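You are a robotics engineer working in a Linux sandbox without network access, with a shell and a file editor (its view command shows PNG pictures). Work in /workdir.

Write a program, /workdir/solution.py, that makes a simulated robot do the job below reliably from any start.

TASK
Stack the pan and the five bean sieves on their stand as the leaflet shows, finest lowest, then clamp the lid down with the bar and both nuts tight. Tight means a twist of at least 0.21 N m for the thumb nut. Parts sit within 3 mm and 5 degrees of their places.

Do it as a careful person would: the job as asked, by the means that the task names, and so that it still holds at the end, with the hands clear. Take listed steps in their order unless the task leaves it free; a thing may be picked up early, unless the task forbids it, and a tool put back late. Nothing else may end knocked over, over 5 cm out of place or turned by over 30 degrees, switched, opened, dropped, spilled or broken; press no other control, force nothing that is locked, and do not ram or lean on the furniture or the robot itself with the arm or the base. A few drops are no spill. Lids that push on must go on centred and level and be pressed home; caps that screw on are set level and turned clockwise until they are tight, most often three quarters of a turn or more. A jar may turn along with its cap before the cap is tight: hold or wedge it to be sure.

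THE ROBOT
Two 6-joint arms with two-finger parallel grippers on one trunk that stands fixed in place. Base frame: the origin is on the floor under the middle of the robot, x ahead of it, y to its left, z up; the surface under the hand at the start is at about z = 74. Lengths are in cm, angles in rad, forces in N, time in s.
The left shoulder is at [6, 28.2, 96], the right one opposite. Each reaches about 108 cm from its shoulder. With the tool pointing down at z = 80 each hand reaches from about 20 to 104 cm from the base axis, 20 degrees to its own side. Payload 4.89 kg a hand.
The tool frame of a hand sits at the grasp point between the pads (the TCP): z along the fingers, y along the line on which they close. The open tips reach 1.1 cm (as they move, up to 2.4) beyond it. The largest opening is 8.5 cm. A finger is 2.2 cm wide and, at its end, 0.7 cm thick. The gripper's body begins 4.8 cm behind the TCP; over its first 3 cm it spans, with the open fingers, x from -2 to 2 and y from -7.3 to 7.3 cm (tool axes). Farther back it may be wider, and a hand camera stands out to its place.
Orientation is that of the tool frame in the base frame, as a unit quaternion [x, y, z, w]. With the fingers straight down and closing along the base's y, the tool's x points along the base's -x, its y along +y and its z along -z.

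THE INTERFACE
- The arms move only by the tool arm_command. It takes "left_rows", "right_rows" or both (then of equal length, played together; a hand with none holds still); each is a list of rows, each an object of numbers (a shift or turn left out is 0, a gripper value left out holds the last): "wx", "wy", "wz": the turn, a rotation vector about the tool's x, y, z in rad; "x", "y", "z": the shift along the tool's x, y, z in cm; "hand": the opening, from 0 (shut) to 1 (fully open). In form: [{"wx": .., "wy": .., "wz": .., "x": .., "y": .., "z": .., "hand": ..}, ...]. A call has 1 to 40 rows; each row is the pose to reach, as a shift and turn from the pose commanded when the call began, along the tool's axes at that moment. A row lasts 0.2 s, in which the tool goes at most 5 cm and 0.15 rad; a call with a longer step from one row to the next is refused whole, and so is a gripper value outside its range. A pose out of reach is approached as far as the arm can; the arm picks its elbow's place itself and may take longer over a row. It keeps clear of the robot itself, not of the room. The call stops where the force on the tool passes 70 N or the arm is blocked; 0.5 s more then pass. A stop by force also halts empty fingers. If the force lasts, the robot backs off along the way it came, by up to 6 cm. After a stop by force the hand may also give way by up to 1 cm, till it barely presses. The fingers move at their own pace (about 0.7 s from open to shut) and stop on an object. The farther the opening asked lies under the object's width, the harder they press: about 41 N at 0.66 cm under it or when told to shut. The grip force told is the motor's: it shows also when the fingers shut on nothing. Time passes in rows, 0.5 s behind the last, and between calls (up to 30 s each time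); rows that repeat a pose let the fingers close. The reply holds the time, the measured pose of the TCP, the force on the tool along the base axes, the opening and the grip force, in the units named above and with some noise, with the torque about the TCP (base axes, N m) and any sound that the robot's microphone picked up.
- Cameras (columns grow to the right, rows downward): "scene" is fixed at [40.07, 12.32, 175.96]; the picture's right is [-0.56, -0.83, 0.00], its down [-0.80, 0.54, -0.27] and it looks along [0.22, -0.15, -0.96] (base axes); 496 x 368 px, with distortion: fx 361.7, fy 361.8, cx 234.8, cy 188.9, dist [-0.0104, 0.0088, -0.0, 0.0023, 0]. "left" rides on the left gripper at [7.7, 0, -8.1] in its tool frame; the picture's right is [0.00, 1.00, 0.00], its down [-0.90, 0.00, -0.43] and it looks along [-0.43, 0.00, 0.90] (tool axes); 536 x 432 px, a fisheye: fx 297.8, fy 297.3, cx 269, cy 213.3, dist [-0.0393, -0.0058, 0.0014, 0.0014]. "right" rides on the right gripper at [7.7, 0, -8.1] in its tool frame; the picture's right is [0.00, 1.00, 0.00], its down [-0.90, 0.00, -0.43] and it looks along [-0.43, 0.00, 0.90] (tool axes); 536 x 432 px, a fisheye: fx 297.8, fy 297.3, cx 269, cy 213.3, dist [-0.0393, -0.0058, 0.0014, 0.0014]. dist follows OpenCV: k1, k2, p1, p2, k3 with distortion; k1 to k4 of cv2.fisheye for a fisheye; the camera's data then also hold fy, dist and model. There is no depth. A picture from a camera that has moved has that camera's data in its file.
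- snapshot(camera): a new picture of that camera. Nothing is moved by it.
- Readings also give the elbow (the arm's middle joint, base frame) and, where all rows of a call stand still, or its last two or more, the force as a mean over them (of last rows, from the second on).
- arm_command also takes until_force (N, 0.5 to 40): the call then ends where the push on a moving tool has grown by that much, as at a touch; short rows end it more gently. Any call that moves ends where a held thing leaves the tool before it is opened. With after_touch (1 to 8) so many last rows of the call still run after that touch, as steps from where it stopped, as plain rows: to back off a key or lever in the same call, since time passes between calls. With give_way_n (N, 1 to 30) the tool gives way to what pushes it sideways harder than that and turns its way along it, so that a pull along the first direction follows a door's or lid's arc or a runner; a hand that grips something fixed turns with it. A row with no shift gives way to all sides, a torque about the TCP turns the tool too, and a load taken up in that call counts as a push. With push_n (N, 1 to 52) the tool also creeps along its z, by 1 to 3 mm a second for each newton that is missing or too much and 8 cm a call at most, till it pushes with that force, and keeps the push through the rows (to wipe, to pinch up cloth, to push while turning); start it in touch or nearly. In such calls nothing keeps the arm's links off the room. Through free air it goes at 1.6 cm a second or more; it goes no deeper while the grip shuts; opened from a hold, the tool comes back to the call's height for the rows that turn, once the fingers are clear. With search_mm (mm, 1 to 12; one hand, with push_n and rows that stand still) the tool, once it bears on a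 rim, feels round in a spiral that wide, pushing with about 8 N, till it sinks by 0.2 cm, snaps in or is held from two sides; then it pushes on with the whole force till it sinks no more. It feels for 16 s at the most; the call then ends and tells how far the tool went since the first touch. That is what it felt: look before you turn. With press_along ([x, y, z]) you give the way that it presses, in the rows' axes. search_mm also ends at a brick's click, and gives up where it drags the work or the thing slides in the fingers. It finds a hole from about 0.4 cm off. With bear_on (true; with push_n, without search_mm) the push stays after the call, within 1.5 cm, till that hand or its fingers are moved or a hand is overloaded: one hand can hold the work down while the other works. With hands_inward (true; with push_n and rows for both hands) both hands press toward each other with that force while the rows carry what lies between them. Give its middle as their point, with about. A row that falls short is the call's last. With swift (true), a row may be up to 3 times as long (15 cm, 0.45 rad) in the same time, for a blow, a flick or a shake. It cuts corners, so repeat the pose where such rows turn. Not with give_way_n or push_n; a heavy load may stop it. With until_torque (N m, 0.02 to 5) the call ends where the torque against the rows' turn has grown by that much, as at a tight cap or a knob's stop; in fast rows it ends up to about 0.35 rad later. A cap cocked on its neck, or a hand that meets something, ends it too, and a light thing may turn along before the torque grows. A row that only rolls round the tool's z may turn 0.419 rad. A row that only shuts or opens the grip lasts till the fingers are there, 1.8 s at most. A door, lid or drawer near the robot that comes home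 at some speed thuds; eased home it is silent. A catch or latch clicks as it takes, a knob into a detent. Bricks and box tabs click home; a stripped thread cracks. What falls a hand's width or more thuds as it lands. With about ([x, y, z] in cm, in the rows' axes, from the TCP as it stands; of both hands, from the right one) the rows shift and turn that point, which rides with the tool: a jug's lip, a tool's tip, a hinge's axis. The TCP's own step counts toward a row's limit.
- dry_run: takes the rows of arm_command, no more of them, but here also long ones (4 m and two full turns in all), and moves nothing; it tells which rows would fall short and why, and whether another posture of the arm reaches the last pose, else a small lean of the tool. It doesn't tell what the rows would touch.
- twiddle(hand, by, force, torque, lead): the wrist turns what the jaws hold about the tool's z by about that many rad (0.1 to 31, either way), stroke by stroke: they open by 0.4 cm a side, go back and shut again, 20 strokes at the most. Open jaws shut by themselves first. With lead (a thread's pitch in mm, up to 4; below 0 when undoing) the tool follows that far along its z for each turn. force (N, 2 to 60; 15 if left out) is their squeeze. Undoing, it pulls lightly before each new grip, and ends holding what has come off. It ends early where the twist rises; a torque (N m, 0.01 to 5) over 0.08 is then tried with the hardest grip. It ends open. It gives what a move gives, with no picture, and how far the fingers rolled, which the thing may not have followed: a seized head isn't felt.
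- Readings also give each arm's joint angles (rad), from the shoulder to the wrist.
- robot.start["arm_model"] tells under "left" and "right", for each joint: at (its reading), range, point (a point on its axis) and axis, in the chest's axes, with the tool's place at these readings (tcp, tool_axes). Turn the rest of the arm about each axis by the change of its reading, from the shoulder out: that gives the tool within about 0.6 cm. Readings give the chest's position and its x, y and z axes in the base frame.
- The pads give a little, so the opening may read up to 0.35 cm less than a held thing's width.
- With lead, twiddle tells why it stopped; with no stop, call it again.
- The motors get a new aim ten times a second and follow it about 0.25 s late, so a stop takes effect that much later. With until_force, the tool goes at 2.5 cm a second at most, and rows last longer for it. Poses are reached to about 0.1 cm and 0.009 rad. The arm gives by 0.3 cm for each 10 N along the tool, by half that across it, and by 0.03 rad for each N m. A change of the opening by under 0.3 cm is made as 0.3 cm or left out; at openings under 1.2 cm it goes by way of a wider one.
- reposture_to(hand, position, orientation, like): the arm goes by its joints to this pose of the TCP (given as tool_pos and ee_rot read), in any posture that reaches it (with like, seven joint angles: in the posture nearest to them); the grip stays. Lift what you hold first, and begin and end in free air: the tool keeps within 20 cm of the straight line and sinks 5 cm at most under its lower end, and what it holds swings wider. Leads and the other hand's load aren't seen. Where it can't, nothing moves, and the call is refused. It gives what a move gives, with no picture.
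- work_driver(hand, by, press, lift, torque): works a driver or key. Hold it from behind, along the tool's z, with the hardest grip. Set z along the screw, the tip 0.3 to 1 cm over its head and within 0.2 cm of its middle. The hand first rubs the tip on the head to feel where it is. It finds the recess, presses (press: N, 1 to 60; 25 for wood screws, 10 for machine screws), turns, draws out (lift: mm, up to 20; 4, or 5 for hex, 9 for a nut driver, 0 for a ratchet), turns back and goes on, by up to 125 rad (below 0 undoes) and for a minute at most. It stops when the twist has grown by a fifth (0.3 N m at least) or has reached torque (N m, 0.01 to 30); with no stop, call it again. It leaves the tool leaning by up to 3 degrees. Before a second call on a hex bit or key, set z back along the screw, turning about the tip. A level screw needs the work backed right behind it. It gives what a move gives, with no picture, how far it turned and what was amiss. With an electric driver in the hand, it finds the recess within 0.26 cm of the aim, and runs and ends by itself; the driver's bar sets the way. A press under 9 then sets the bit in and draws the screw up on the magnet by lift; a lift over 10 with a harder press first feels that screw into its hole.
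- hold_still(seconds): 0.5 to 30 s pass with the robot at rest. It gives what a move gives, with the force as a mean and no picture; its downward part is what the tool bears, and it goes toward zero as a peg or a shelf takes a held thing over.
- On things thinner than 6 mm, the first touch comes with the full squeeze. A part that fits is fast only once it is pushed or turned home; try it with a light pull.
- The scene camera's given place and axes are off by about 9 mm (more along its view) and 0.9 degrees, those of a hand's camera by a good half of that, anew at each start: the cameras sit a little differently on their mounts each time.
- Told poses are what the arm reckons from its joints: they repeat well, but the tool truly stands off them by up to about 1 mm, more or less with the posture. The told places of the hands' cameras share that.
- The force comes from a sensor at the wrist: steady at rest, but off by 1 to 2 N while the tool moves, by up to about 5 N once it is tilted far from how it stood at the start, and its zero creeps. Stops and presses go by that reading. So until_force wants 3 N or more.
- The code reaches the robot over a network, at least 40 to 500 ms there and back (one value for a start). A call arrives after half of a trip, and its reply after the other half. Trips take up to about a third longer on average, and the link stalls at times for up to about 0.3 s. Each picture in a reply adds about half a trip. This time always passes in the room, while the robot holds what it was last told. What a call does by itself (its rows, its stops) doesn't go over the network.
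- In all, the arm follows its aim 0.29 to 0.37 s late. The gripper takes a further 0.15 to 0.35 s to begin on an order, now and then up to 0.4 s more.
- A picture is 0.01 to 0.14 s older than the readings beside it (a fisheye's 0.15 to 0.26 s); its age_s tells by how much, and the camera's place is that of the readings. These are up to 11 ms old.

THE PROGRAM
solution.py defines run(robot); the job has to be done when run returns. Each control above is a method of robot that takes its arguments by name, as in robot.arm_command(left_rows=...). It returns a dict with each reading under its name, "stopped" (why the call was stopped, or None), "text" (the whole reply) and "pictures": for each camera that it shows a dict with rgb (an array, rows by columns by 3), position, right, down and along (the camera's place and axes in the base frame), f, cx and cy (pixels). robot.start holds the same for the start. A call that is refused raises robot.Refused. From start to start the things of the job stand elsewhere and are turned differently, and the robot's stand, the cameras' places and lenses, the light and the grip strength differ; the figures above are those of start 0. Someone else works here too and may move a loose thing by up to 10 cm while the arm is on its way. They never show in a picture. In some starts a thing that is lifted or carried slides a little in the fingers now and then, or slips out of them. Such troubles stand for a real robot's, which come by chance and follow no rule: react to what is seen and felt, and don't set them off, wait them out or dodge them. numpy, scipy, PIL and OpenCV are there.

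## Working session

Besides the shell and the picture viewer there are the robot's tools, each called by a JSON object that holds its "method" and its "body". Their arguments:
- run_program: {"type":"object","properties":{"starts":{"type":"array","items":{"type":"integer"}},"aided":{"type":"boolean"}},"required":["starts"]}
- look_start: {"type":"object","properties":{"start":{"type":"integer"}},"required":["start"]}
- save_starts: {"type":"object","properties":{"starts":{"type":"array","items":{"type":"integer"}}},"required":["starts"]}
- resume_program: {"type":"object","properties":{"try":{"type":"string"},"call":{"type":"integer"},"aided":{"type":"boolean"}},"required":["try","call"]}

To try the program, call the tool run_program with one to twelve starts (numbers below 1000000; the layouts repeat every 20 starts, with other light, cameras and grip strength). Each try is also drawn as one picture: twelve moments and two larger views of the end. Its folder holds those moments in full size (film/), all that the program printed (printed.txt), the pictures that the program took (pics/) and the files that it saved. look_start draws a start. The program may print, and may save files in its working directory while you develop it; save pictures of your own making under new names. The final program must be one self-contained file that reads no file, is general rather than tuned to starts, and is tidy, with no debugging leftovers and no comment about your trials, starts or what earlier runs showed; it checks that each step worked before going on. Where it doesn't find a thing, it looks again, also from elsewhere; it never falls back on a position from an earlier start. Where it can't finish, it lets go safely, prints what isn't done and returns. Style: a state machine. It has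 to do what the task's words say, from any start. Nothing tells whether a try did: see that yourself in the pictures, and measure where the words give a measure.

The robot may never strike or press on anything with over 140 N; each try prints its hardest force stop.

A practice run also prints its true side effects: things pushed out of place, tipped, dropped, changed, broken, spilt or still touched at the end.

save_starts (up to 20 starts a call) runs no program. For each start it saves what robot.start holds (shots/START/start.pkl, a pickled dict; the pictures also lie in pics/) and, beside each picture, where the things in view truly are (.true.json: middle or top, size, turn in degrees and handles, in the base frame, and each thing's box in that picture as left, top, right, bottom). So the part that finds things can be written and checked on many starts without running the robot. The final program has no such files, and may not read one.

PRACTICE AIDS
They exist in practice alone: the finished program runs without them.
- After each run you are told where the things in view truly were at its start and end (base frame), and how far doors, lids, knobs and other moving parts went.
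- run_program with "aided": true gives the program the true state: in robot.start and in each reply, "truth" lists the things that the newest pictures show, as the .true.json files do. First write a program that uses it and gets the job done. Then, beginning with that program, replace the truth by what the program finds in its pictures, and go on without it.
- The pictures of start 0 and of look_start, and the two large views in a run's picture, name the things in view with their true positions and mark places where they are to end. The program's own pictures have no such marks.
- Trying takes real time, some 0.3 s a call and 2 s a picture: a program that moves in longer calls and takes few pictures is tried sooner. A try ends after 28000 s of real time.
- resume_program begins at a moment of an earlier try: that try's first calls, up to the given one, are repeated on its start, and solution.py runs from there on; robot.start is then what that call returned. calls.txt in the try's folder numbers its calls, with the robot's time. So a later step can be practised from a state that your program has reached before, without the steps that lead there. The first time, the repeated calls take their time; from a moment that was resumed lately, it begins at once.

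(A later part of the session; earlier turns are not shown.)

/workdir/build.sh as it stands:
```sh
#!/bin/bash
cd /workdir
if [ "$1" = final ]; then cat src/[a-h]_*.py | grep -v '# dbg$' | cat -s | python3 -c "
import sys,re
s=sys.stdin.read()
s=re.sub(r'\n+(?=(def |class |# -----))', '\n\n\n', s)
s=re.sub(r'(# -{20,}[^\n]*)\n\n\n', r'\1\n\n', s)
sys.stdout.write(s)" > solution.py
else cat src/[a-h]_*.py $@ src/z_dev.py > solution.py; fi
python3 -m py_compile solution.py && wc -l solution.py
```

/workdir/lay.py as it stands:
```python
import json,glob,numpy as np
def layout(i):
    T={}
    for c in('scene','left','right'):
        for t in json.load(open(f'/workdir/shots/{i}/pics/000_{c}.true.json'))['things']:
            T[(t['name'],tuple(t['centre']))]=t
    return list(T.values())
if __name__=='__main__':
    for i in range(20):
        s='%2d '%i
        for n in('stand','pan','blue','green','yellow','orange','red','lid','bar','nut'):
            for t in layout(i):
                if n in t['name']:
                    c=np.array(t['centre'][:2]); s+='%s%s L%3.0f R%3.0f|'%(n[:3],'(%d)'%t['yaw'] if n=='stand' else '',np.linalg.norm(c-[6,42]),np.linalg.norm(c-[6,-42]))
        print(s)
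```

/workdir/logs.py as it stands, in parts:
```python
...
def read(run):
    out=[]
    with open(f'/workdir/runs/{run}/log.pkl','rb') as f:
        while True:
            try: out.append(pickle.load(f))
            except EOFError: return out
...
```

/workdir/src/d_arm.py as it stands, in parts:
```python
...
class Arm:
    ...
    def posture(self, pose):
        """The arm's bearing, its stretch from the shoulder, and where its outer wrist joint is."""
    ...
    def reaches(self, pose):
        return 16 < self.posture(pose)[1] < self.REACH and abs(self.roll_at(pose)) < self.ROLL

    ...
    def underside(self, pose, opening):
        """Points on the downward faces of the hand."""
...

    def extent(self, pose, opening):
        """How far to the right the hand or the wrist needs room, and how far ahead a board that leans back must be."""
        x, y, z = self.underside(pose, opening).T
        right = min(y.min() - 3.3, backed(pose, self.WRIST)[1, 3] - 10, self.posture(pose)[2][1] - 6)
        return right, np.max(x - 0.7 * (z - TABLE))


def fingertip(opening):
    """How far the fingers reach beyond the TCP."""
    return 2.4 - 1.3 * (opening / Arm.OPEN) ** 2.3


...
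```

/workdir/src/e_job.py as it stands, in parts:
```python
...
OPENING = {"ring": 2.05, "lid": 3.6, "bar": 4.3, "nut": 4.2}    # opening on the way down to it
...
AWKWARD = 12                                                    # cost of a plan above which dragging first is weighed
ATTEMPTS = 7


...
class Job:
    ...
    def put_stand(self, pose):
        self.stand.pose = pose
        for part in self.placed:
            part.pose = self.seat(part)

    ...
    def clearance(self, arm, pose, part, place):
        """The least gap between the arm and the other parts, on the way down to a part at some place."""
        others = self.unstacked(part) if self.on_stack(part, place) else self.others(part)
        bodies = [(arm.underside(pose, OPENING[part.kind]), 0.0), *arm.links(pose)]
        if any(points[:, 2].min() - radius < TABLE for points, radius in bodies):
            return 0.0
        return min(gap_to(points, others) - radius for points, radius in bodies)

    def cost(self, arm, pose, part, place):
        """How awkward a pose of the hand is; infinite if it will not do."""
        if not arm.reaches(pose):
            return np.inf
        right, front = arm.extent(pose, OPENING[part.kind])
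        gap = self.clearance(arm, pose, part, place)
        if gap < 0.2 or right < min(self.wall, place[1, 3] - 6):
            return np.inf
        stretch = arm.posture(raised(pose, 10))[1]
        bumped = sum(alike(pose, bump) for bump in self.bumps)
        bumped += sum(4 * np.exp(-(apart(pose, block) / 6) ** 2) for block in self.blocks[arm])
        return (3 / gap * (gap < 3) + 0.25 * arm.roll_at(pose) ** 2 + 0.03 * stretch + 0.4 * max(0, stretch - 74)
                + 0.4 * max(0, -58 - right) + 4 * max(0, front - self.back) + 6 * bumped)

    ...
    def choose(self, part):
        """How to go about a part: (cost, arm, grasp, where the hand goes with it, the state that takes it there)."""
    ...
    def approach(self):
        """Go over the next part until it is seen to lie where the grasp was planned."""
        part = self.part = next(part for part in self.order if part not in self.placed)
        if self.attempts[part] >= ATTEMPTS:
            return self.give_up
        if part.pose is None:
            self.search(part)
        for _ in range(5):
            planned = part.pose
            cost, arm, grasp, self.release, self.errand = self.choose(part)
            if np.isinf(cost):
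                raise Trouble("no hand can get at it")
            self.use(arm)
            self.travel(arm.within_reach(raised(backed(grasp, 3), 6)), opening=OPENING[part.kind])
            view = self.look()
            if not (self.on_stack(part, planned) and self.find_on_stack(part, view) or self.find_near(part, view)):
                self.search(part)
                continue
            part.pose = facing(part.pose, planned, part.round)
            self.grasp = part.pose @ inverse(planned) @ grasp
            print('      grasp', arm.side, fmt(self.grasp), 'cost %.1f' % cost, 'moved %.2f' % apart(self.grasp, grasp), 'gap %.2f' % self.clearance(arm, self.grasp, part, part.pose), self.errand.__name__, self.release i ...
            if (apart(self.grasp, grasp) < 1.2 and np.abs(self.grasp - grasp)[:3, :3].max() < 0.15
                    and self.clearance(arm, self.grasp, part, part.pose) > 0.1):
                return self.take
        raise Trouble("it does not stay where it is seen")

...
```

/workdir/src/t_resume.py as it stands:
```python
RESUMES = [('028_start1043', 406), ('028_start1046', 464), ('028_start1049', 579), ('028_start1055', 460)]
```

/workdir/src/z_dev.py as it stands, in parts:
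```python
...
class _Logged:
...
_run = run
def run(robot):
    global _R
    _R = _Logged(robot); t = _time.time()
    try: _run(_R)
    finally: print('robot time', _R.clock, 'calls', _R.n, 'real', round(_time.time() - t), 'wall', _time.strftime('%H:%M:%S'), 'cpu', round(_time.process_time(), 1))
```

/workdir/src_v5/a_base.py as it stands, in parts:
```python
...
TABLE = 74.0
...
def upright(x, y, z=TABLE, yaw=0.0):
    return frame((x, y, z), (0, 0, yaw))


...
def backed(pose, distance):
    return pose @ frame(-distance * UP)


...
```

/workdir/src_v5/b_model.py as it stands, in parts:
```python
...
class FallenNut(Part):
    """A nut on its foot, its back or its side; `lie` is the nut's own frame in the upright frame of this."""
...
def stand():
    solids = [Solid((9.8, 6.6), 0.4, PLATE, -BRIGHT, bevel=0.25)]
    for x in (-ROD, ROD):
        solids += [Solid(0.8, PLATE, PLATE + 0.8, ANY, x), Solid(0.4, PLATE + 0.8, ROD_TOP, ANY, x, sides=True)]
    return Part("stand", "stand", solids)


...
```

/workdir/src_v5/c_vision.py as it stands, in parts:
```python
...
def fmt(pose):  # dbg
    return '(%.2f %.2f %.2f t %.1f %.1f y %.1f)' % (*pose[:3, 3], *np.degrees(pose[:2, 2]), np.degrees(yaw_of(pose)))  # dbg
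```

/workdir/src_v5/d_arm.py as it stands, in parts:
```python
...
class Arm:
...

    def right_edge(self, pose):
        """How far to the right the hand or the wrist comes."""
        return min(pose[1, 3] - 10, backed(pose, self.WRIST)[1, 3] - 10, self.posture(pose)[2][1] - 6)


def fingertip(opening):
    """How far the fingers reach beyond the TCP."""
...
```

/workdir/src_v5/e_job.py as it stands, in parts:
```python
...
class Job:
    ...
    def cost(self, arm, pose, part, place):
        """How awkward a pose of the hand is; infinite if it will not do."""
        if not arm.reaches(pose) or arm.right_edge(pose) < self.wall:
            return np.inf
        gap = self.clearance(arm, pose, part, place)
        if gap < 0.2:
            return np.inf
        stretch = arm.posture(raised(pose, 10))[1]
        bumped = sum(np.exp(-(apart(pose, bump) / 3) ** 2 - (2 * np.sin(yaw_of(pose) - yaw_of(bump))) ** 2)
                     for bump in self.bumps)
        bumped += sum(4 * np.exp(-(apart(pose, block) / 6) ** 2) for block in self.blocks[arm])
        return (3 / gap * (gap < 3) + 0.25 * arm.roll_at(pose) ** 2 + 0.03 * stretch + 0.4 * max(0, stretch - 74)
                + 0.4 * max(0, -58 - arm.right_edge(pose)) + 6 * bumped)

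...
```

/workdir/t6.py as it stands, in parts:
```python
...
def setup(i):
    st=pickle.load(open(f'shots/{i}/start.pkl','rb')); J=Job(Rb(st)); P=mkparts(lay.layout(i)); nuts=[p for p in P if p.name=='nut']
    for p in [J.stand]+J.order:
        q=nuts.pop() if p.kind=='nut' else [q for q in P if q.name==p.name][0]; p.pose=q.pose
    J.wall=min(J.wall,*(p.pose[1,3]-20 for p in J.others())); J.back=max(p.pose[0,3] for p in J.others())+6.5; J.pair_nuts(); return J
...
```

View /workdir/v/a.png

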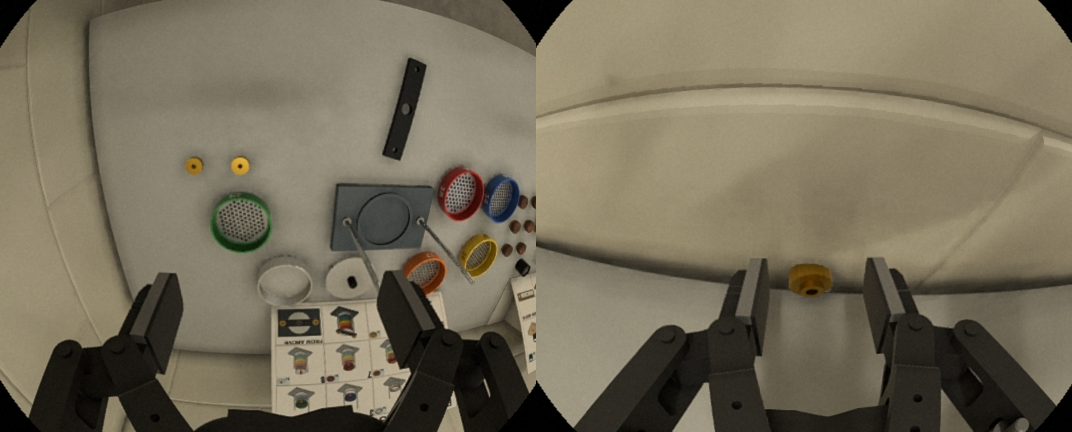

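```bash
cd /workdir; python3 - <<'E'
p='src/e_job.py'; s=open(p).read()
def rep(a,b):
    global s
    assert s.count(a)==1,(s.count(a),a)
    s=s.replace(a,b)
rep('''        if not arm.reaches(pose):
            return np.inf
        right, front = arm.extent(pose, OPENING[part.kind])
        gap = self.clearance(arm, pose, part, place)
        if gap < 0.2 or right < min(self.wall, place[1, 3] - 6):
            return np.inf
''','''        if not arm.reaches(pose) or arm.right_edge(pose) < self.wall:
            return np.inf
        x, y, z = arm.underside(pose, OPENING[part.kind]).T
        gap = self.clearance(arm, pose, part, place)
        if gap < 0.2 or y.min() < min(self.wall + 3.3, place[1, 3] - 2.7):
            return np.inf
        near_wall = -58 - min(arm.right_edge(pose), y.min() - 3.3)
        near_leaflet = np.max(x - LEAFLET_SLOPE * (z - TABLE)) - self.back
''')
rep("+ 0.4 * max(0, -58 - right) + 4 * max(0, front - self.back) + 6 * bumped)","+ 0.4 * max(0, near_wall) + 4 * max(0, near_leaflet) + 6 * bumped)")
rep("ATTEMPTS = 7\n","LEAFLET_SLOPE = 0.7                                             # how far its board leans back for each cm of height\nATTEMPTS = 7\n")
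open(p,'w').write(s)
p='src/d_arm.py'; s=open(p).read()
a=s.index("    def extent"); b=s.index("def fingertip")
s=s[:a]+'''    def right_edge(self, pose):
        """How far to the right the wrist needs room."""
        return min(backed(pose, self.WRIST)[1, 3] - 10, self.posture(pose)[2][1] - 6)


'''+s[b:]
open(p,'w').write(s)
E
./build.sh; python3 t6.py > o7_after.txt; diff <(sed 's/ [0-9.]*s$//' o7_before.txt) <(sed 's/ [0-9.]*s$//' o7_after.txt); ./build.sh src/t_drop.py src/t_resume.py
```

```text
1730 solution.py
1766 solution.py
```

{"method": "resume_program", "body": {"try": "028_start1046", "call": 464, "aided": true}}

```text
start 1046: the program ran to its end; ended at 1407 s after 207 calls; force stops 0; side effects: sv pan was dropped, not set down; sv nut0 was dropped, not set down; sv nut1 was dropped, not set down; sv lid was dropped, not set down; sv was dropped, not set down; sv bar was dropped, not set down; picture: runs/031_start1046/film.png
truly, at the start (base frame, cm): sieve stand middle [69.5, -5.0, 85.1], turned -90.0 degrees; silver catch pan middle [83.1, -23.3, 75.8], turned 93.0 degrees; blue sieve middle [64.6, 25.0, 75.8], turned -90.0 degrees; green sieve middle [69.8, -31.2, 75.8], turned -172.0 degrees; yellow sieve middle [79.3, 23.1, 75.8], turned 174.0 degrees; orange sieve middle [83.1, 7.5, 75.8], turned -90.0 degrees; red sieve middle [63.9, 11.8, 75.8], turned -95.0 degrees; sieve lid middle [83.5, -9.5, 75.7], turned 90.0 degrees; black clamp bar middle [49.0, -2.9, 74.6], turned -13.0 degrees; thumb nut middle [59.6, -31.1, 74.8], turned 92.0 degrees; thumb nut middle [59.5, -38.9, 74.8], turned -150.0 degrees; cork stopper middle [65.5, 35.0, 75.1], turned 90.0 degrees; cork stopper middle [72.3, 35.0, 75.1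], turned 90.0 degrees; cork stopper middle [65.5, 41.8, 75.1], turned 90.0 degrees; cork stopper middle [72.3, 41.8, 75.1], turned 90.0 degrees; cork stopper middle [79.1, 35.0, 75.1], turned 90.0 degrees
truly, at the end (base frame, cm): sieve stand middle [69.5, -5.0, 85.1], turned -90.0 degrees; silver catch pan middle [69.5, -5.0, 77.8], turned 111.0 degrees; blue sieve middle [69.5, -4.9, 80.6], turned 157.0 degrees; green sieve middle [69.5, -5.0, 83.4], turned -128.0 degrees; yellow sieve middle [69.5, -5.0, 86.2], turned 143.0 degrees; orange sieve middle [69.5, -5.0, 89.0], turned -124.0 degrees; red sieve middle [69.5, -5.0, 91.8], turned -95.0 degrees; sieve lid middle [69.5, -5.0, 94.5], turned 83.0 degrees; black clamp bar middle [69.6, -5.0, 94.6], turned 90.0 degrees; thumb nut middle [69.5, 2.6, 96.7], turned 52.0 degrees; thumb nut middle [69.1, -59.2, 75.4], turned -3.0 degrees; cork stopper middle [65.5, 41.8, 75.1], turned 90.0 degrees; cork stopper middle [65.5, 35.0, 75.1], turned 90.0 degrees
 t -1.0 -57.3 y -91.0)
        way up (68.88 -59.97 74.00 t 0.0 0.0 y -89.7) 1.00 -2 6 -6 -4 8 4 -2 -6 6 -8 -6 -5 1 -4 10 3 2 0
        way up (72.35 -55.27 74.00 t 0.0 0.0 y -109.3) 0.31 -8 -9 -14 -11 -7 -10 -11 -6 -8 -8 -8 -9 -9 -5 -12 -8 -10 -12
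      find second nut 0.50 None
        way up (69.04 -59.48 74.00 t 0.0 0.0 y -89.2) 1.00 12 16 15 12 13 23 30 23 6 16 14 14 18 25 31 27 18 17
        way up (83.74 12.53 74.00 t 0.0 0.0 y 19.2) 0.15 -6 -10 -2 0 -1 -11 -8 -7 -6 -5 -8 -4 -1 -10 -6 -9 -5 -1
      find second nut 0.72 (69.02 -58.43 75.46 t 0.8 -57.3 y -89.2)
        way up (69.00 -60.00 74.00 t 0.0 0.0 y -86.1) 1.00 5 0 -6 -6 7 5 -3 -3 5 -10 0 3 -2 2 8 4 -5 0
        way up (72.16 -54.08 74.00 t 0.0 0.0 y -159.4) 0.52 -8 -10 -12 -11 -12 -9 -12 -12 -12 -10 -9 -7 -9 -9 -11 -15 -15 -14
      find second nut 0.50 None
        way up (69.03 -59.49 74.00 t 0.0 0.0 y -88.6) 1.00 5 11 10 15 13 24 32 28 16 10 11 23 15 18 33 27 18 15
        way up (92.44 -25.54 74.00 t 0.0 0.0 y -112.0) 1.00 13 11 21 12 18 21 11 22 16 16 10 4 10 26 24 22 8 18
      find second nut 0.75 (69.00 -58.44 75.46 t 1.4 -57.3 y -88.6)
        way up (69.09 -59.96 74.00 t 0.0 0.0 y -88.0) 1.00 2 -1 -4 -6 -5 -3 -5 -9 3 -5 -6 0 -3 -3 13 11 -2 -2
        way up (71.83 -53.18 74.00 t 0.0 0.0 y -109.4) 0.42 -8 -13 -15 -14 -13 -11 -13 -13 -12 -9 -7 -7 -9 -5 -12 -14 -15 -13
      find second nut 0.50 None
        way up (68.98 -59.47 74.00 t 0.0 0.0 y -90.1) 1.00 11 17 13 4 14 23 29 23 20 15 10 9 17 29 33 27 17 15
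        way up (91.50 -25.41 74.00 t 0.0 0.0 y 106.7) 1.00 14 12 16 15 4 22 19 26 10 11 15 13 0 15 25 21 8 16
      find second nut 0.75 (68.98 -58.42 75.46 t -0.1 -57.3 y -90.1)
        way up (69.16 -59.54 74.00 t 0.0 0.0 y -73.6) 1.00 5 5 -3 -5 -6 3 -1 -3 3 -6 -3 0 -2 3 8 19 2 -2
        way up (71.56 -53.26 74.00 t 0.0 0.0 y -92.6) 0.45 -8 -12 -13 -14 -12 -11 -10 -11 -11 -10 -8 -7 -8 -6 -6 -14 -16 -14
      find second nut 0.50 None
        way up (68.98 -59.36 74.00 t 0.0 0.0 y 94.4) 1.00 8 14 16 14 14 16 34 26 6 6 10 20 24 18 24 28 23 12
        way up (92.88 -24.98 74.00 t 0.0 0.0 y 104.1) 1.00 15 16 13 21 14 16 9 28 11 8 13 17 8 12 24 18 5 15
      find second nut 0.66 (69.06 -60.40 75.46 t -4.4 57.1 y 94.4)
second nut: it does not stay where it is seen
== give_up second nut right t 1401.2 call 669
== finish second nut right t 1404.5 call 670
Not done: the second nut is not in place; the first nut is not tight.
robot time 1407.0 calls 671 real 732 wall 08:00:55 cpu 193.3
```

```bash
cd /workdir; ./build.sh; cat > t32.py <<'E'
from t6 import *
for lay_i,(x,y,yaw),lie in ((3,(78.3,-23.4,30),FallenNut.SIDE),(9,(91.8,-52.8,12),FallenNut.SIDE),(9,(91.8,-52.8,0),FallenNut.OVER),(15,(66.7,-52.6,0),FallenNut.OVER),(15,(66.7,-54,0),FallenNut.FOOT),(9,(91.8,-52.8,0),FallenNut.FOOT)):
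    J=setup(lay_i)
    for p in J.order[:-1]:
        if p.kind!='nut': J.vacated.append(p.pose)
        J.placed.append(p)
    J.put_stand(J.stand.pose); n=J.order[-1]; n.pose=upright(x,y,TABLE,np.radians(yaw))@lie
    t=time.time(); c,a,g,rel,er=J.choose(n)
    print(lay_i,'cost %.1f'%c,a and a.side,g is not None and fmt(g),rel is not None and fmt(rel),er.__name__,'%.1fs'%(time.time()-t))
    if g is not None:
        h=a.underside(g,4.2); print('    front %.1f back %.1f ymin %.1f wrist %.1f wall %.1f'%((h[:,0]-.7*(h[:,2]-74)).max(),J.back,h[:,1].min(),a.right_edge(g),J.wall))
E
python3 t32.py; python3 mock.py 5 2>&1 | tail -2
```

```text
1730 solution.py
3 cost 14.1 right (78.64 -23.20 77.20 t -12.3 -7.1 y 30.0) (59.54 -38.09 76.43 t 24.1 -41.8 y -60.0) turn_over 1.2s
    front 84.0 back 85.0 ymin -29.5 wrist -40.8 wall -60.0
9 cost inf None False False turn_over 1.1s
9 cost 23.6 right (91.04 -51.49 76.41 t 24.1 -41.8 y -60.0) (81.55 -23.23 77.04 t 23.8 13.7 y -150.0) turn_over 1.2s
    front 93.8 back 90.0 ymin -55.0 wrist -53.0 wall -60.0
15 cost 5.9 right (66.70 -51.09 76.41 t -0.0 -48.2 y -90.0) (71.94 -25.70 77.04 t 27.5 -0.0 y 180.0) turn_over 1.1s
    front 71.3 back 99.2 ymin -53.5 wrist -50.0 wall -60.0
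15 cost 14.9 right (66.14 -53.02 76.85 t 16.2 -28.0 y 120.0) (66.14 -41.02 76.85 t 16.2 -28.0 y 120.0) drag_clear 2.8s
    front 68.4 back 99.2 ymin -56.3 wrist -58.3 wall -60.0
9 cost 29.9 right (91.24 -51.82 76.85 t 16.2 -28.0 y 120.0) (83.74 -38.83 76.85 t 16.2 -28.0 y 120.0) drag_clear 2.1s
    front 93.5 back 90.0 ymin -55.1 wrist -58.2 wall -60.0
Done: pan, sieves and lid are stacked, and the bar is clamped with both nuts tight.
516.699999999984 189
```

```bash
cd /workdir; python3 - <<'E'
p='src/z_dev.py'; s=open(p).read()
a=s.index("def run(robot):")
s=s[:a]+'''def run(robot):
    global _R
    out = _sys.stdout; _sys.stdout = open('dbg.txt', 'w', buffering=1)
    _R = _Logged(robot); t = _time.time()
    try: _run(_R)
    finally:
        _sys.stdout.flush(); _sys.stdout = out
        for line in open('dbg.txt'):
            if line[0] not in ' =': print(line[:110].rstrip())
        print('calls', _R.n, 'real', round(_time.time() - t), 'cpu', round(_time.process_time(), 1))
'''
open(p,'w').write(s)
E
rm -rf src_v6; cp -r src src_v6; ./build.sh; python3 mock.py 2 2>&1 | tail -4; rm -f dbg.txt
```

```text
1735 solution.py
      twist aim 0.36 rise 0.05 roll -2.41 twist 0.55 zero 0.00 2 [0. 0. 0.] 2.95
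== finish second nut right t 507.09999999998337 call 187
Done: pan, sieves and lid are stacked, and the bar is clamped with both nuts tight.
512.3999999999832 188
```

{"method": "run_program", "body": {"starts": [68,69,70,71,72,73,74,75,76,77,78,79]}}

```text
start 68: the program ran to its end; ended at 843 s after 338 calls; force stops 0; side effects: none; picture: runs/032_start68/film.png
truly, at the start (base frame, cm): sieve stand middle [64.8, -20.5, 85.1], turned -90.0 degrees; silver catch pan middle [76.8, -40.7, 75.8], turned 90.0 degrees; blue sieve middle [64.3, 4.3, 75.8], turned -88.0 degrees; green sieve middle [72.3, -57.4, 75.8], turned 140.0 degrees; yellow sieve middle [80.3, 10.1, 75.8], turned 164.0 degrees; orange sieve middle [78.5, -8.5, 75.8], turned -90.0 degrees; red sieve middle [44.6, -5.0, 75.8], turned 116.0 degrees; sieve lid middle [78.5, -24.5, 75.7], turned 90.0 degrees; black clamp bar middle [45.1, -27.0, 74.6], turned -22.0 degrees; thumb nut middle [46.2, -42.2, 74.8], turned -127.0 degrees; thumb nut middle [65.0, -41.2, 74.8], turned -88.0 degrees; cork stopper middle [60.5, 20.0, 75.1], turned 90.0 degrees; cork stopper middle [67.3, 20.0, 75.1], turned 90.0 degrees; cork stopper middle [60.5, 26.8, 75.1], turned 90.0 degrees; cork stopper middle [74.1, 20.0, 75.1], turned 90.0 degrees; cork stopper middle [67.3, 26.8, 75.1], turned 90.0 degrees
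truly, at the end (base frame, cm): sieve stand middle [64.8, -20.5, 85.1], turned -90.0 degrees; silver catch pan middle [64.8, -20.4, 77.8], turned 136.0 degrees; blue sieve middle [64.8, -20.3, 80.6], turned -103.0 degrees; green sieve middle [64.8, -20.4, 83.4], turned -144.0 degrees; yellow sieve middle [64.8, -20.4, 86.2], turned 136.0 degrees; orange sieve middle [64.8, -20.4, 89.0], turned -60.0 degrees; red sieve middle [64.8, -20.5, 91.8], turned 102.0 degrees; sieve lid middle [64.9, -20.5, 94.5], turned 90.0 degrees; black clamp bar middle [64.8, -20.5, 94.6], turned -90.0 degrees; thumb nut middle [64.8, -28.1, 95.9], turned 121.0 degrees; thumb nut middle [64.9, -12.9, 96.0], turned -93.0 degrees; oak display block middle [64.5, 50.2, 75.6], turned -90.0 degrees; cork stopper middle [60.5, 26.8, 75.1], turned 90.0 degrees
Done: pan, sieves and lid are stacked, and the bar is clamped with both nuts tight.
calls 338 real 1763 cpu 33.6

start 69: the program ran to its end; ended at 852 s after 354 calls; force stops 0; side effects: none; picture: runs/032_start69/film.png
truly, at the start (base frame, cm): sieve stand middle [69.5, -5.0, 85.1], turned -90.0 degrees; silver catch pan middle [82.3, -22.8, 75.8], turned 90.0 degrees; blue sieve middle [45.6, 12.9, 75.8], turned 57.0 degrees; green sieve middle [71.9, -37.7, 75.8], turned -179.0 degrees; yellow sieve middle [76.9, 22.0, 75.8], turned -34.0 degrees; orange sieve middle [83.5, 6.5, 75.8], turned -90.0 degrees; red sieve middle [61.7, 12.7, 75.8], turned -97.0 degrees; sieve lid middle [83.5, -9.5, 75.7], turned 90.0 degrees; black clamp bar middle [50.9, -5.5, 74.6], turned 89.0 degrees; thumb nut middle [71.0, -18.6, 74.8], turned 172.0 degrees; thumb nut middle [58.5, -7.4, 74.8], turned -22.0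 degrees; cork stopper middle [65.5, 35.0, 75.1], turned 90.0 degrees; cork stopper middle [72.3, 35.0, 75.1], turned 90.0 degrees; cork stopper middle [65.5, 41.8, 75.1], turned 90.0 degrees; cork stopper middle [72.3, 41.8, 75.1], turned 90.0 degrees; cork stopper middle [79.1, 35.0, 75.1], turned 90.0 degrees
truly, at the end (base frame, cm): sieve stand middle [69.5, -5.0, 85.1], turned -90.0 degrees; silver catch pan middle [69.5, -5.0, 77.8], turned 119.0 degrees; blue sieve middle [69.5, -5.1, 80.6], turned 29.0 degrees; green sieve middle [69.6, -5.1, 83.4], turned -136.0 degrees; yellow sieve middle [69.6, -5.1, 86.2], turned -64.0 degrees; orange sieve middle [69.5, -5.0, 89.0], turned -59.0 degrees; red sieve middle [69.5, -5.0, 91.8], turned -112.0 degrees; sieve lid middle [69.6, -5.0, 94.5], turned 105.0 degrees; black clamp bar middle [69.6, -5.1, 94.6], turned 90.0 degrees; thumb nut middle [69.5, -12.6, 95.9], turned 6.0 degrees; thumb nut middle [69.5, 2.6, 96.0], turned -45.0 degrees; cork stopper middle [65.5, 41.8, 75.1], turned 90.0 degrees; cork stopper middle [65.5, 35.0, 75.1], turned 90.0 degrees
blue: the fingers did not close on it
Done: pan, sieves and lid are stacked, and the bar is clamped with both nuts tight.
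calls 354 real 1705 cpu 50.1

start 70: the program ran to its end; ended at 670 s after 315 calls; force stops 0; side effects: none; picture: runs/032_start70/film.png
truly, at the start (base frame, cm): sieve stand middle [60.6, -10.6, 85.1], turned 0.0 degrees; silver catch pan middle [72.6, -40.0, 75.8], turned 91.0 degrees; blue sieve middle [64.0, 6.6, 75.8], turned -101.0 degrees; green sieve middle [55.8, -42.8, 75.8], turned -65.0 degrees; yellow sieve middle [84.2, 14.4, 75.8], turned -89.0 degrees; orange sieve middle [77.9, -0.1, 75.8], turned -91.0 degrees; red sieve middle [42.5, 7.3, 75.8], turned 55.0 degrees; sieve lid middle [77.8, -18.3, 75.7], turned 84.0 degrees; black clamp bar middle [56.5, -27.2, 74.6], turned 179.0 degrees; thumb nut middle [43.7, -5.9, 74.8], turned -26.0 degrees; thumb nut middle [43.3, -13.6, 74.8], turned -59.0 degrees; cork stopper middle [67.3, 31.8, 75.1], turned 90.0 degrees; cork stopper middle [67.3, 25.0, 75.1], turned 90.0 degrees; cork stopper middle [74.1, 31.8, 75.1], turned 90.0 degrees; cork stopper middle [74.1, 25.0, 75.1], turned 90.0 degrees; cork stopper middle [60.5, 31.8, 75.1], turned 90.0 degrees
truly, at the end (base frame, cm): sieve stand middle [60.6, -10.6, 85.1], turned 0.0 degrees; silver catch pan middle [60.6, -10.6, 77.8], turned 121.0 degrees; blue sieve middle [60.5, -10.6, 80.6], turned -117.0 degrees; green sieve middle [60.6, -10.6, 83.4], turned -37.0 degrees; yellow sieve middle [60.6, -10.7, 86.2], turned -106.0 degrees; orange sieve middle [60.5, -10.7, 89.0], turned -107.0 degrees; red sieve middle [60.5, -10.7, 91.8], turned 41.0 degrees; sieve lid middle [60.5, -10.7, 94.5], turned 102.0 degrees; black clamp bar middle [60.5, -10.7, 94.6], turned 180.0 degrees; thumb nut middle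 [68.2, -10.6, 96.0], turned -28.0 degrees; thumb nut middle [53.0, -10.5, 95.9], turned 172.0 degrees; cork stopper middle [60.5, 31.8, 75.1], turned 90.0 degrees; oak display block middle [64.5, 55.2, 75.6], turned -90.0 degrees; cork stopper middle [60.5, 25.0, 75.1], turned 90.0 degrees; cork stopper middle [67.3, 31.8, 75.1], turned 90.0 degrees
Done: pan, sieves and lid are stacked, and the bar is clamped with both nuts tight.
calls 315 real 1381 cpu 29.6

start 71: the program ran to its end; ended at 826 s after 334 calls; force stops 0; side effects: none; picture: runs/032_start71/film.png
truly, at the start (base frame, cm): sieve stand middle [57.2, -22.4, 85.1], turned -99.0 degrees; silver catch pan middle [72.5, -41.4, 75.8], turned 81.0 degrees; blue sieve middle [57.0, 8.9, 75.8], turned -95.0 degrees; green sieve middle [59.1, -47.4, 75.8], turned -85.0 degrees; yellow sieve middle [71.0, 5.2, 75.8], turned -97.0 degrees; orange sieve middle [73.3, -10.2, 75.8], turned -90.0 degrees; red sieve middle [48.4, -4.2, 75.8], turned -92.0 degrees; sieve lid middle [72.6, -24.0, 75.7], turned 85.0 degrees; black clamp bar middle [36.5, -25.8, 74.6], turned -39.0 degrees; thumb nut middle [37.1, -36.9, 74.8], turned -106.0 degrees; thumb nut middle [65.0, -57.5, 74.8], turned 87.0 degrees; cork stopper middle [55.5, 20.0, 75.1], turned 90.0 degrees; cork stopper middle [62.3, 20.0, 75.1], turned 90.0 degrees; cork stopper middle [69.1, 20.0, 75.1], turned 90.0 degrees; cork stopper middle [55.5, 26.8, 75.1], turned 90.0 degrees; cork stopper middle [62.3, 26.8, 75.1], turned 90.0 degrees
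truly, at the end (base frame, cm): sieve stand middle [57.2, -22.3, 85.1], turned -99.0 degrees; silver catch pan middle [57.2, -22.4, 77.8], turned 102.0 degrees; blue sieve middle [57.2, -22.3, 80.6], turned -89.0 degrees; green sieve middle [57.2, -22.3, 83.4], turned -18.0 degrees; yellow sieve middle [57.2, -22.3, 86.2], turned -77.0 degrees; orange sieve middle [57.3, -22.3, 89.0], turned -54.0 degrees; red sieve middle [57.3, -22.3, 91.8], turned -116.0 degrees; sieve lid middle [57.3, -22.3, 94.5], turned 91.0 degrees; black clamp bar middle [57.2, -22.4, 94.6], turned 81.0 degrees; thumb nut middle [58.4, -14.8, 96.0], turned -123.0 degrees; thumb nut middle [56.0, -29.8, 95.9], turned -82.0 degrees; oak display block middle [59.5, 50.2, 75.6], turned -90.0 degrees; cork stopper middle [55.5, 26.8, 75.1], turned 90.0 degrees; cork stopper middle [62.3, 26.8, 75.1], turned 90.0 degrees; clear hood middle [72.5, 52.0, 78.5], turned -90.0 degrees; cork stopper middle [55.5, 20.0, 75.1], turned 90.0 degrees
second nut: the right arm stopped: stopped in row 12 (right hand): the held thing left the tool; the commanded
Done: pan, sieves and lid are stacked, and the bar is clamped with both nuts tight.
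calls 334 real 1557 cpu 36.0

start 72: the program ran to its end; ended at 855 s after 399 calls; force stops 0; side effects: none; picture: runs/032_start72/film.png
truly, at the start (base frame, cm): sieve stand middle [46.3, -21.4, 85.1], turned 169.0 degrees; silver catch pan middle [72.6, -29.1, 75.8], turned 88.0 degrees; blue sieve middle [56.2, 20.4, 75.8], turned -2.0 degrees; green sieve middle [53.2, -43.5, 75.8], turned 34.0 degrees; yellow sieve middle [76.6, 19.6, 75.8], turned 77.0 degrees; orange sieve middle [68.4, 3.0, 75.8], turned -100.0 degrees; red sieve middle [51.8, 6.3, 75.8], turned -70.0 degrees; sieve lid middle [69.0, -14.5, 75.7], turned -35.0 degrees; black clamp bar middle [38.9, 7.7, 74.6], turned -83.0 degrees; thumb nut middle [63.7, -30.1, 74.8], turned -6.0 degrees; thumb nut middle [54.6, -8.4, 74.8], turned 34.0 degrees; cork stopper middle [69.1, 36.8, 75.1], turned 90.0 degrees; cork stopper middle [69.1, 30.0, 75.1], turned 90.0 degrees; cork stopper middle [62.3, 36.8, 75.1], turned 90.0 degrees; black loupe middle [75.5, 41.0, 76.0], turned 90.0 degrees; cork stopper middle [62.3, 30.0, 75.1], turned 90.0 degrees
truly, at the end (base frame, cm): sieve stand middle [46.3, -21.4, 85.1], turned 169.0 degrees; silver catch pan middle [46.3, -21.5, 77.8], turned 106.0 degrees; blue sieve middle [46.3, -21.5, 80.6], turned -41.0 degrees; green sieve middle [46.4, -21.4, 83.4], turned 71.0 degrees; yellow sieve middle [46.3, -21.4, 86.2], turned 37.0 degrees; orange sieve middle [46.3, -21.4, 89.0], turned -125.0 degrees; red sieve middle [46.3, -21.3, 91.8], turned -95.0 degrees; sieve lid middle [46.3, -21.3, 94.5], turned -28.0 degrees; black clamp bar middle [46.3, -21.4, 94.6], turned 169.0 degrees; thumb nut middle [53.7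, -22.9, 95.9], turned -137.0 degrees; thumb nut middle [38.8, -19.9, 96.0], turned -8.0 degrees; cork stopper middle [55.5, 36.8, 75.1], turned 90.0 degrees; cork stopper middle [55.5, 30.0, 75.1], turned 90.0 degrees; cork stopper middle [62.3, 36.8, 75.1], turned 90.0 degrees; oak display block middle [59.5, 60.2, 75.6], turned -90.0 degrees; cork stopper middle [62.3, 30.0, 75.1], turned 90.0 degrees
pan: the fingers did not close on it
blue: the right arm stopped: stopped in row 9 (right hand): the held thing left the tool; the commanded pose i
green: the right arm stopped: stopped in row 13 (right hand): the held thing left the tool; the commanded pose
lid: the left arm stopped: stopped in row 5 (left hand): the held thing left the tool; the commanded pose is n
lid: the right arm stopped: stopped in row 5 (right hand): the held thing left the tool; the commanded pose is
Done: pan, sieves and lid are stacked, and the bar is clamped with both nuts tight.
calls 399 real 1655 cpu 52.6

start 73: the program ran to its end; ended at 826 s after 349 calls; force stops 0; side effects: none; picture: runs/032_start73/film.png
truly, at the start (base frame, cm): sieve stand middle [63.1, -4.2, 85.1], turned -91.0 degrees; silver catch pan middle [75.5, -23.4, 75.8], turned 5.0 degrees; blue sieve middle [63.3, 14.7, 75.8], turned -175.0 degrees; green sieve middle [71.7, -42.9, 75.8], turned 60.0 degrees; yellow sieve middle [84.1, 29.3, 75.8], turned -105.0 degrees; orange sieve middle [77.1, 4.2, 75.8], turned -90.0 degrees; red sieve middle [44.8, 15.0, 75.8], turned 86.0 degrees; sieve lid middle [78.5, -8.3, 75.7], turned 90.0 degrees; black clamp bar middle [52.0, -29.0, 74.6], turned 72.0 degrees; thumb nut middle [47.0, -4.6, 74.8], turned -48.0 degrees; thumb nut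 middle [46.2, 5.9, 74.8], turned 84.0 degrees; cork stopper middle [60.5, 35.0, 75.1], turned 90.0 degrees; cork stopper middle [60.5, 41.8, 75.1], turned 90.0 degrees; cork stopper middle [67.3, 35.0, 75.1], turned 90.0 degrees; cork stopper middle [67.3, 41.8, 75.1], turned 90.0 degrees; cork stopper middle [74.1, 35.0, 75.1], turned 90.0 degrees
truly, at the end (base frame, cm): sieve stand middle [63.1, -4.2, 85.1], turned -91.0 degrees; silver catch pan middle [63.1, -4.2, 77.8], turned 35.0 degrees; blue sieve middle [63.2, -4.2, 80.6], turned 171.0 degrees; green sieve middle [63.2, -4.2, 83.4], turned 105.0 degrees; yellow sieve middle [63.1, -4.2, 86.2], turned -135.0 degrees; orange sieve middle [63.1, -4.2, 89.0], turned -137.0 degrees; red sieve middle [63.1, -4.2, 91.8], turned 72.0 degrees; sieve lid middle [63.1, -4.1, 94.5], turned 89.0 degrees; black clamp bar middle [63.2, -4.2, 94.6], turned 89.0 degrees; thumb nut middle [63.0, -11.8, 96.0], turned -127.0 degrees; thumb nut middle [63.3, 3.4, 95.9], turned -72.0 degrees; cork stopper middle [60.5, 41.8, 75.1], turned 90.0 degrees; cork stopper middle [60.5, 35.0, 75.1], turned 90.0 degrees; cork stopper middle [67.3, 41.8, 75.1], turned 90.0 degrees; cork stopper middle [67.3, 35.0, 75.1], turned 90.0 degrees; oak display block middle [64.5, 65.2, 75.6], turned -90.0 degrees
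Done: pan, sieves and lid are stacked, and the bar is clamped with both nuts tight.
calls 349 real 1645 cpu 35.2

start 74: the program ran to its end; ended at 781 s after 344 calls; force stops 0; side effects: none; picture: runs/032_start74/film.png
truly, at the start (base frame, cm): sieve stand middle [59.7, -13.9, 85.1], turned -91.0 degrees; silver catch pan middle [63.2, -44.6, 75.8], turned 121.0 degrees; blue sieve middle [43.3, 7.6, 75.8], turned 109.0 degrees; green sieve middle [38.2, -36.4, 75.8], turned 177.0 degrees; yellow sieve middle [67.9, 18.5, 75.8], turned -115.0 degrees; orange sieve middle [72.4, 3.7, 75.8], turned -98.0 degrees; red sieve middle [37.3, -11.8, 75.8], turned -174.0 degrees; sieve lid middle [73.5, -14.5, 75.7], turned 90.0 degrees; black clamp bar middle [49.5, -12.8, 74.6], turned -90.0 degrees; thumb nut middle [52.8, -31.3, 74.8], turned -42.0 degrees; thumb nut middle [58.7, 1.5, 74.8], turned -22.0 degrees; cork stopper middle [62.3, 30.0, 75.1], turned 90.0 degrees; cork stopper middle [69.1, 30.0, 75.1], turned 90.0 degrees; cork stopper middle [55.5, 30.0, 75.1], turned 90.0 degrees; cork stopper middle [62.3, 36.8, 75.1], turned 90.0 degrees; cork stopper middle [69.1, 36.8, 75.1], turned 90.0 degrees
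truly, at the end (base frame, cm): sieve stand middle [59.7, -13.9, 85.1], turned -91.0 degrees; silver catch pan middle [59.7, -13.9, 77.8], turned 167.0 degrees; blue sieve middle [59.6, -13.9, 80.6], turned 93.0 degrees; green sieve middle [59.7, -14.0, 83.4], turned -137.0 degrees; yellow sieve middle [59.7, -13.9, 86.2], turned -146.0 degrees; orange sieve middle [59.7, -13.8, 89.0], turned -114.0 degrees; red sieve middle [59.7, -13.9, 91.8], turned -160.0 degrees; sieve lid middle [59.7, -13.9, 94.5], turned 75.0 degrees; black clamp bar middle [59.7, -13.9, 94.6], turned -91.0 degrees; thumb nut middle [59.6, -21.5, 95.9], turned 159.0 degrees; thumb nut middle [59.8, -6.3, 96.0], turned -46.0 degrees; cork stopper middle [55.5, 36.8, 75.1], turned 90.0 degrees; cork stopper middle [55.5, 30.0, 75.1], turned 90.0 degrees; oak display block middle [59.5, 60.2, 75.6], turned -90.0 degrees; cork stopper middle [62.3, 36.8, 75.1], turned 90.0 degrees; cork stopper middle [62.3, 30.0, 75.1], turned 90.0 degrees
bar: no hand can get at it
Done: pan, sieves and lid are stacked, and the bar is clamped with both nuts tight.
calls 344 real 1556 cpu 43.3

start 75: the program ran to its end; ended at 810 s after 341 calls; force stops 0; side effects: none; picture: runs/032_start75/film.png
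truly, at the start (base frame, cm): sieve stand middle [74.9, -2.6, 85.1], turned 92.0 degrees; silver catch pan middle [92.7, -35.3, 75.8], turned -75.0 degrees; blue sieve middle [74.6, 18.0, 75.8], turned -95.0 degrees; green sieve middle [72.8, -25.7, 75.8], turned -94.0 degrees; yellow sieve middle [87.5, 20.0, 75.8], turned -90.0 degrees; orange sieve middle [88.5, 6.5, 75.8], turned -90.0 degrees; red sieve middle [59.5, 11.7, 75.8], turned 158.0 degrees; sieve lid middle [88.5, -9.5, 75.7], turned 90.0 degrees; black clamp bar middle [56.3, -6.7, 74.6], turned 72.0 degrees; thumb nut middle [71.2, -16.2, 74.8], turned -117.0 degrees; thumb nut middle [63.0, -33.3, 74.8], turned -164.0 degrees; cork stopper middle [70.5, 35.0, 75.1], turned 90.0 degrees; cork stopper middle [70.5, 41.8, 75.1], turned 90.0 degrees; cork stopper middle [77.3, 35.0, 75.1], turned 90.0 degrees; cork stopper middle [77.3, 41.8, 75.1], turned 90.0 degrees; cork stopper middle [84.1, 35.0, 75.1], turned 90.0 degrees
truly, at the end (base frame, cm): sieve stand middle [74.9, -2.6, 85.1], turned 92.0 degrees; silver catch pan middle [75.0, -2.6, 77.8], turned -43.0 degrees; blue sieve middle [75.0, -2.5, 80.6], turned -122.0 degrees; green sieve middle [75.0, -2.5, 83.4], turned -62.0 degrees; yellow sieve middle [75.0, -2.5, 86.2], turned -113.0 degrees; orange sieve middle [75.0, -2.5, 89.0], turned -12.0 degrees; red sieve middle [75.0, -2.5, 91.8], turned 146.0 degrees; sieve lid middle [75.0, -2.5, 94.5], turned 93.0 degrees; black clamp bar middle [75.0, -2.5, 94.6], turned 92.0 degrees; thumb nut middle [74.6, 5.0, 96.0], turned -135.0 degrees; thumb nut middle [75.2, -10.2, 95.9], turned 76.0 degrees
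yellow: the arm met something on the way down
Done: pan, sieves and lid are stacked, and the bar is clamped with both nuts tight.
calls 341 real 1490 cpu 54.1

start 76: the program ran to its end; ended at 873 s after 389 calls; force stops 0; side effects: none; picture: runs/032_start76/film.png
truly, at the start (base frame, cm): sieve stand middle [67.2, -16.6, 85.1], turned -89.0 degrees; silver catch pan middle [77.4, -39.7, 75.8], turned -29.0 degrees; blue sieve middle [73.8, 11.5, 75.8], turned -112.0 degrees; green sieve middle [56.6, -41.7, 75.8], turned 161.0 degrees; yellow sieve middle [92.6, 16.1, 75.8], turned 162.0 degrees; orange sieve middle [83.5, -3.5, 75.8], turned -90.0 degrees; red sieve middle [57.0, 5.3, 75.8], turned 171.0 degrees; sieve lid middle [83.3, -18.7, 75.7], turned 88.0 degrees; black clamp bar middle [51.8, -22.3, 74.6], turned 121.0 degrees; thumb nut middle [49.1, -10.4, 74.8], turned 92.0 degrees; thumb nut middle [61.0, -53.3, 74.8], turned -93.0 degrees; cork stopper middle [65.5, 25.0, 75.1], turned 90.0 degrees; cork stopper middle [72.3, 25.0, 75.1], turned 90.0 degrees; cork stopper middle [65.5, 31.8, 75.1], turned 90.0 degrees; cork stopper middle [72.3, 31.8, 75.1], turned 90.0 degrees; cork stopper middle [79.1, 25.0, 75.1], turned 90.0 degrees
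truly, at the end (base frame, cm): sieve stand middle [67.2, -16.6, 85.1], turned -89.0 degrees; silver catch pan middle [67.2, -16.6, 77.8], turned 18.0 degrees; blue sieve middle [67.1, -16.6, 80.6], turned -138.0 degrees; green sieve middle [67.1, -16.6, 83.4], turned -151.0 degrees; yellow sieve middle [67.0, -16.6, 86.2], turned 146.0 degrees; orange sieve middle [67.0, -16.7, 89.0], turned -89.0 degrees; red sieve middle [47.8, 5.0, 75.8], turned 8.0 degrees; sieve lid middle [83.3, -18.7, 75.7], turned 88.0 degrees; black clamp bar middle [51.8, -22.3, 74.6], turned 121.0 degrees; thumb nut middle [49.1, -10.4, 74.8], turned 92.0 degrees; thumb nut middle [61.0, -53.3, 74.8], turned -93.0 degrees; cork stopper middle [65.5, 31.8, 75.1], turned 90.0 degrees
blue: the fingers did not close on it
red: the left arm stopped: stopped in row 10 (left hand): the held thing left the tool; the commanded pose is
red: it does not stay where it is seen
red: it does not stay where it is seen
red: it does not stay where it is seen
red: it does not stay where it is seen
red: it does not stay where it is seen
red: it does not stay where it is seen
Not done: the red is not in place; the lid is not in place; the bar is not in place; the first nut is not in p
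calls 389 real 1042 cpu 128.7

start 77: the program ran to its end; ended at 636 s after 313 calls; force stops 0; side effects: none; picture: runs/032_start77/film.png
truly, at the start (base frame, cm): sieve stand middle [59.0, -11.6, 85.1], turned -90.0 degrees; silver catch pan middle [81.2, -40.6, 75.8], turned 86.0 degrees; blue sieve middle [57.3, 19.5, 75.8], turned -87.0 degrees; green sieve middle [59.3, -35.5, 75.8], turned 93.0 degrees; yellow sieve middle [71.0, 15.2, 75.8], turned -92.0 degrees; orange sieve middle [72.7, -0.3, 75.8], turned -88.0 degrees; red sieve middle [33.4, 3.2, 75.8], turned -18.0 degrees; sieve lid middle [72.9, -13.3, 75.7], turned 88.0 degrees; black clamp bar middle [47.0, -20.2, 74.6], turned -96.0 degrees; thumb nut middle [53.8, 2.4, 74.8], turned -170.0 degrees; thumb nut middle [39.0, -12.4, 74.8], turned 43.0 degrees; cork stopper middle [55.5, 30.0, 75.1], turned 90.0 degrees; cork stopper middle [62.3, 30.0, 75.1], turned 90.0 degrees; cork stopper middle [55.5, 36.8, 75.1], turned 90.0 degrees; cork stopper middle [69.1, 30.0, 75.1], turned 90.0 degrees; cork stopper middle [62.3, 36.8, 75.1], turned 90.0 degrees
truly, at the end (base frame, cm): sieve stand middle [59.0, -11.6, 85.1], turned -90.0 degrees; silver catch pan middle [59.0, -11.6, 77.8], turned 131.0 degrees; blue sieve middle [59.0, -11.7, 80.6], turned -54.0 degrees; green sieve middle [59.0, -11.6, 83.4], turned 122.0 degrees; yellow sieve middle [59.0, -11.6, 86.2], turned -121.0 degrees; orange sieve middle [59.0, -11.6, 89.0], turned -133.0 degrees; red sieve middle [59.0, -11.6, 91.8], turned -19.0 degrees; sieve lid middle [59.1, -11.6, 94.5], turned 89.0 degrees; black clamp bar middle [59.0, -11.6, 94.6], turned -90.0 degrees; thumb nut middle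 [59.0, -4.0, 96.0], turned 151.0 degrees; thumb nut middle [59.0, -19.2, 95.9], turned -124.0 degrees; cork stopper middle [55.5, 36.8, 75.1], turned 90.0 degrees; cork stopper middle [55.5, 30.0, 75.1], turned 90.0 degrees; cork stopper middle [62.3, 36.8, 75.1], turned 90.0 degrees; oak display block middle [59.5, 60.2, 75.6], turned -90.0 degrees; cork stopper middle [62.3, 30.0, 75.1], turned 90.0 degrees
Done: pan, sieves and lid are stacked, and the bar is clamped with both nuts tight.
calls 313 real 1324 cpu 32.2

start 78: the program ran to its end; ended at 710 s after 343 calls; force stops 0; side effects: none; picture: runs/032_start78/film.png
truly, at the start (base frame, cm): sieve stand middle [58.4, -8.3, 85.1], turned -93.0 degrees; silver catch pan middle [72.4, -35.1, 75.8], turned 82.0 degrees; blue sieve middle [54.4, 15.8, 75.8], turned 84.0 degrees; green sieve middle [40.4, -40.6, 75.8], turned 19.0 degrees; yellow sieve middle [71.5, 17.4, 75.8], turned -76.0 degrees; orange sieve middle [73.0, 0.2, 75.8], turned -90.0 degrees; red sieve middle [36.1, -4.2, 75.8], turned 11.0 degrees; sieve lid middle [72.7, -17.8, 75.7], turned 90.0 degrees; black clamp bar middle [48.0, -12.0, 74.6], turned -90.0 degrees; thumb nut middle [57.5, -22.5, 74.8], turned 42.0 degrees; thumb nut middle [40.5, -20.0, 74.8], turned 84.0 degrees; cork stopper middle [62.3, 30.0, 75.1], turned 90.0 degrees; cork stopper middle [55.5, 30.0, 75.1], turned 90.0 degrees; cork stopper middle [69.1, 30.0, 75.1], turned 90.0 degrees; cork stopper middle [62.3, 36.8, 75.1], turned 90.0 degrees; cork stopper middle [55.5, 36.8, 75.1], turned 90.0 degrees
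truly, at the end (base frame, cm): sieve stand middle [58.4, -8.3, 85.1], turned -93.0 degrees; silver catch pan middle [58.4, -8.3, 77.8], turned 109.0 degrees; blue sieve middle [58.4, -8.4, 80.6], turned 65.0 degrees; green sieve middle [58.4, -8.4, 83.4], turned 61.0 degrees; yellow sieve middle [58.4, -8.4, 86.2], turned -110.0 degrees; orange sieve middle [58.3, -8.4, 89.0], turned -136.0 degrees; red sieve middle [58.3, -8.4, 91.8], turned 20.0 degrees; sieve lid middle [58.4, -8.4, 94.5], turned 103.0 degrees; black clamp bar middle [58.5, -8.3, 94.6], turned -93.0 degrees; thumb nut middle [58.8, -0.7, 96.0], turned 24.0 degrees; thumb nut middle [58.0, -15.9, 95.9], turned -72.0 degrees; cork stopper middle [55.5, 36.8, 75.1], turned 90.0 degrees; cork stopper middle [55.5, 30.0, 75.1], turned 90.0 degrees; oak display block middle [59.5, 60.2, 75.6], turned -90.0 degrees; cork stopper middle [62.3, 36.8, 75.1], turned 90.0 degrees; cork stopper middle [62.3, 30.0, 75.1], turned 90.0 degrees
Done: pan, sieves and lid are stacked, and the bar is clamped with both nuts tight.
calls 343 real 1478 cpu 53.5

start 79: the program ran to its end; ended at 725 s after 323 calls; force stops 0; side effects: none; picture: runs/032_start79/film.png
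truly, at the start (base frame, cm): sieve stand middle [64.5, -5.0, 85.1], turned -90.0 degrees; silver catch pan middle [72.5, -26.3, 75.8], turned 83.0 degrees; blue sieve middle [50.8, 25.4, 75.8], turned -87.0 degrees; green sieve middle [56.9, -43.9, 75.8], turned 109.0 degrees; yellow sieve middle [72.2, 24.4, 75.8], turned -75.0 degrees; orange sieve middle [78.4, 5.9, 75.8], turned -90.0 degrees; red sieve middle [48.3, 11.0, 75.8], turned -77.0 degrees; sieve lid middle [78.5, -9.5, 75.7], turned 90.0 degrees; black clamp bar middle [47.2, -5.6, 74.6], turned 44.0 degrees; thumb nut middle [52.8, -19.4, 74.8], turned -43.0 degrees; thumb nut middle [44.5, -17.4, 74.8], turned 80.0 degrees; cork stopper middle [60.5, 35.0, 75.1], turned 90.0 degrees; cork stopper middle [67.3, 35.0, 75.1], turned 90.0 degrees; cork stopper middle [60.5, 41.8, 75.1], turned 90.0 degrees; sieve leaflet middle [94.9, -5.0, 87.3], turned -90.0 degrees; cork stopper middle [67.3, 41.8, 75.1], turned 90.0 degrees
truly, at the end (base frame, cm): sieve stand middle [64.5, -5.0, 85.1], turned -90.0 degrees; silver catch pan middle [64.5, -5.0, 77.8], turned 113.0 degrees; blue sieve middle [64.6, -5.0, 80.6], turned -102.0 degrees; green sieve middle [64.5, -5.0, 83.4], turned 170.0 degrees; yellow sieve middle [64.5, -5.0, 86.2], turned -105.0 degrees; orange sieve middle [64.6, -5.0, 89.0], turned -134.0 degrees; red sieve middle [64.5, -5.0, 91.8], turned -78.0 degrees; sieve lid middle [64.5, -5.0, 94.5], turned 90.0 degrees; black clamp bar middle [64.4, -5.0, 94.6], turned 90.0 degrees; thumb nut middle [64.5, 2.6, 96.0], turned -88.0 degrees; thumb nut middle [64.5, -12.6, 96.0], turned -35.0 degrees; cork stopper middle [60.5, 41.8, 75.1], turned 90.0 degrees; cork stopper middle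 [60.5, 35.0, 75.1], turned 90.0 degrees; cork stopper middle [67.3, 41.8, 75.1], turned 90.0 degrees; cork stopper middle [67.3, 35.0, 75.1], turned 90.0 degrees
green: the fingers did not close on it
Done: pan, sieves and lid are stacked, and the bar is clamped with both nuts tight.
calls 323 real 1429 cpu 35.5
```

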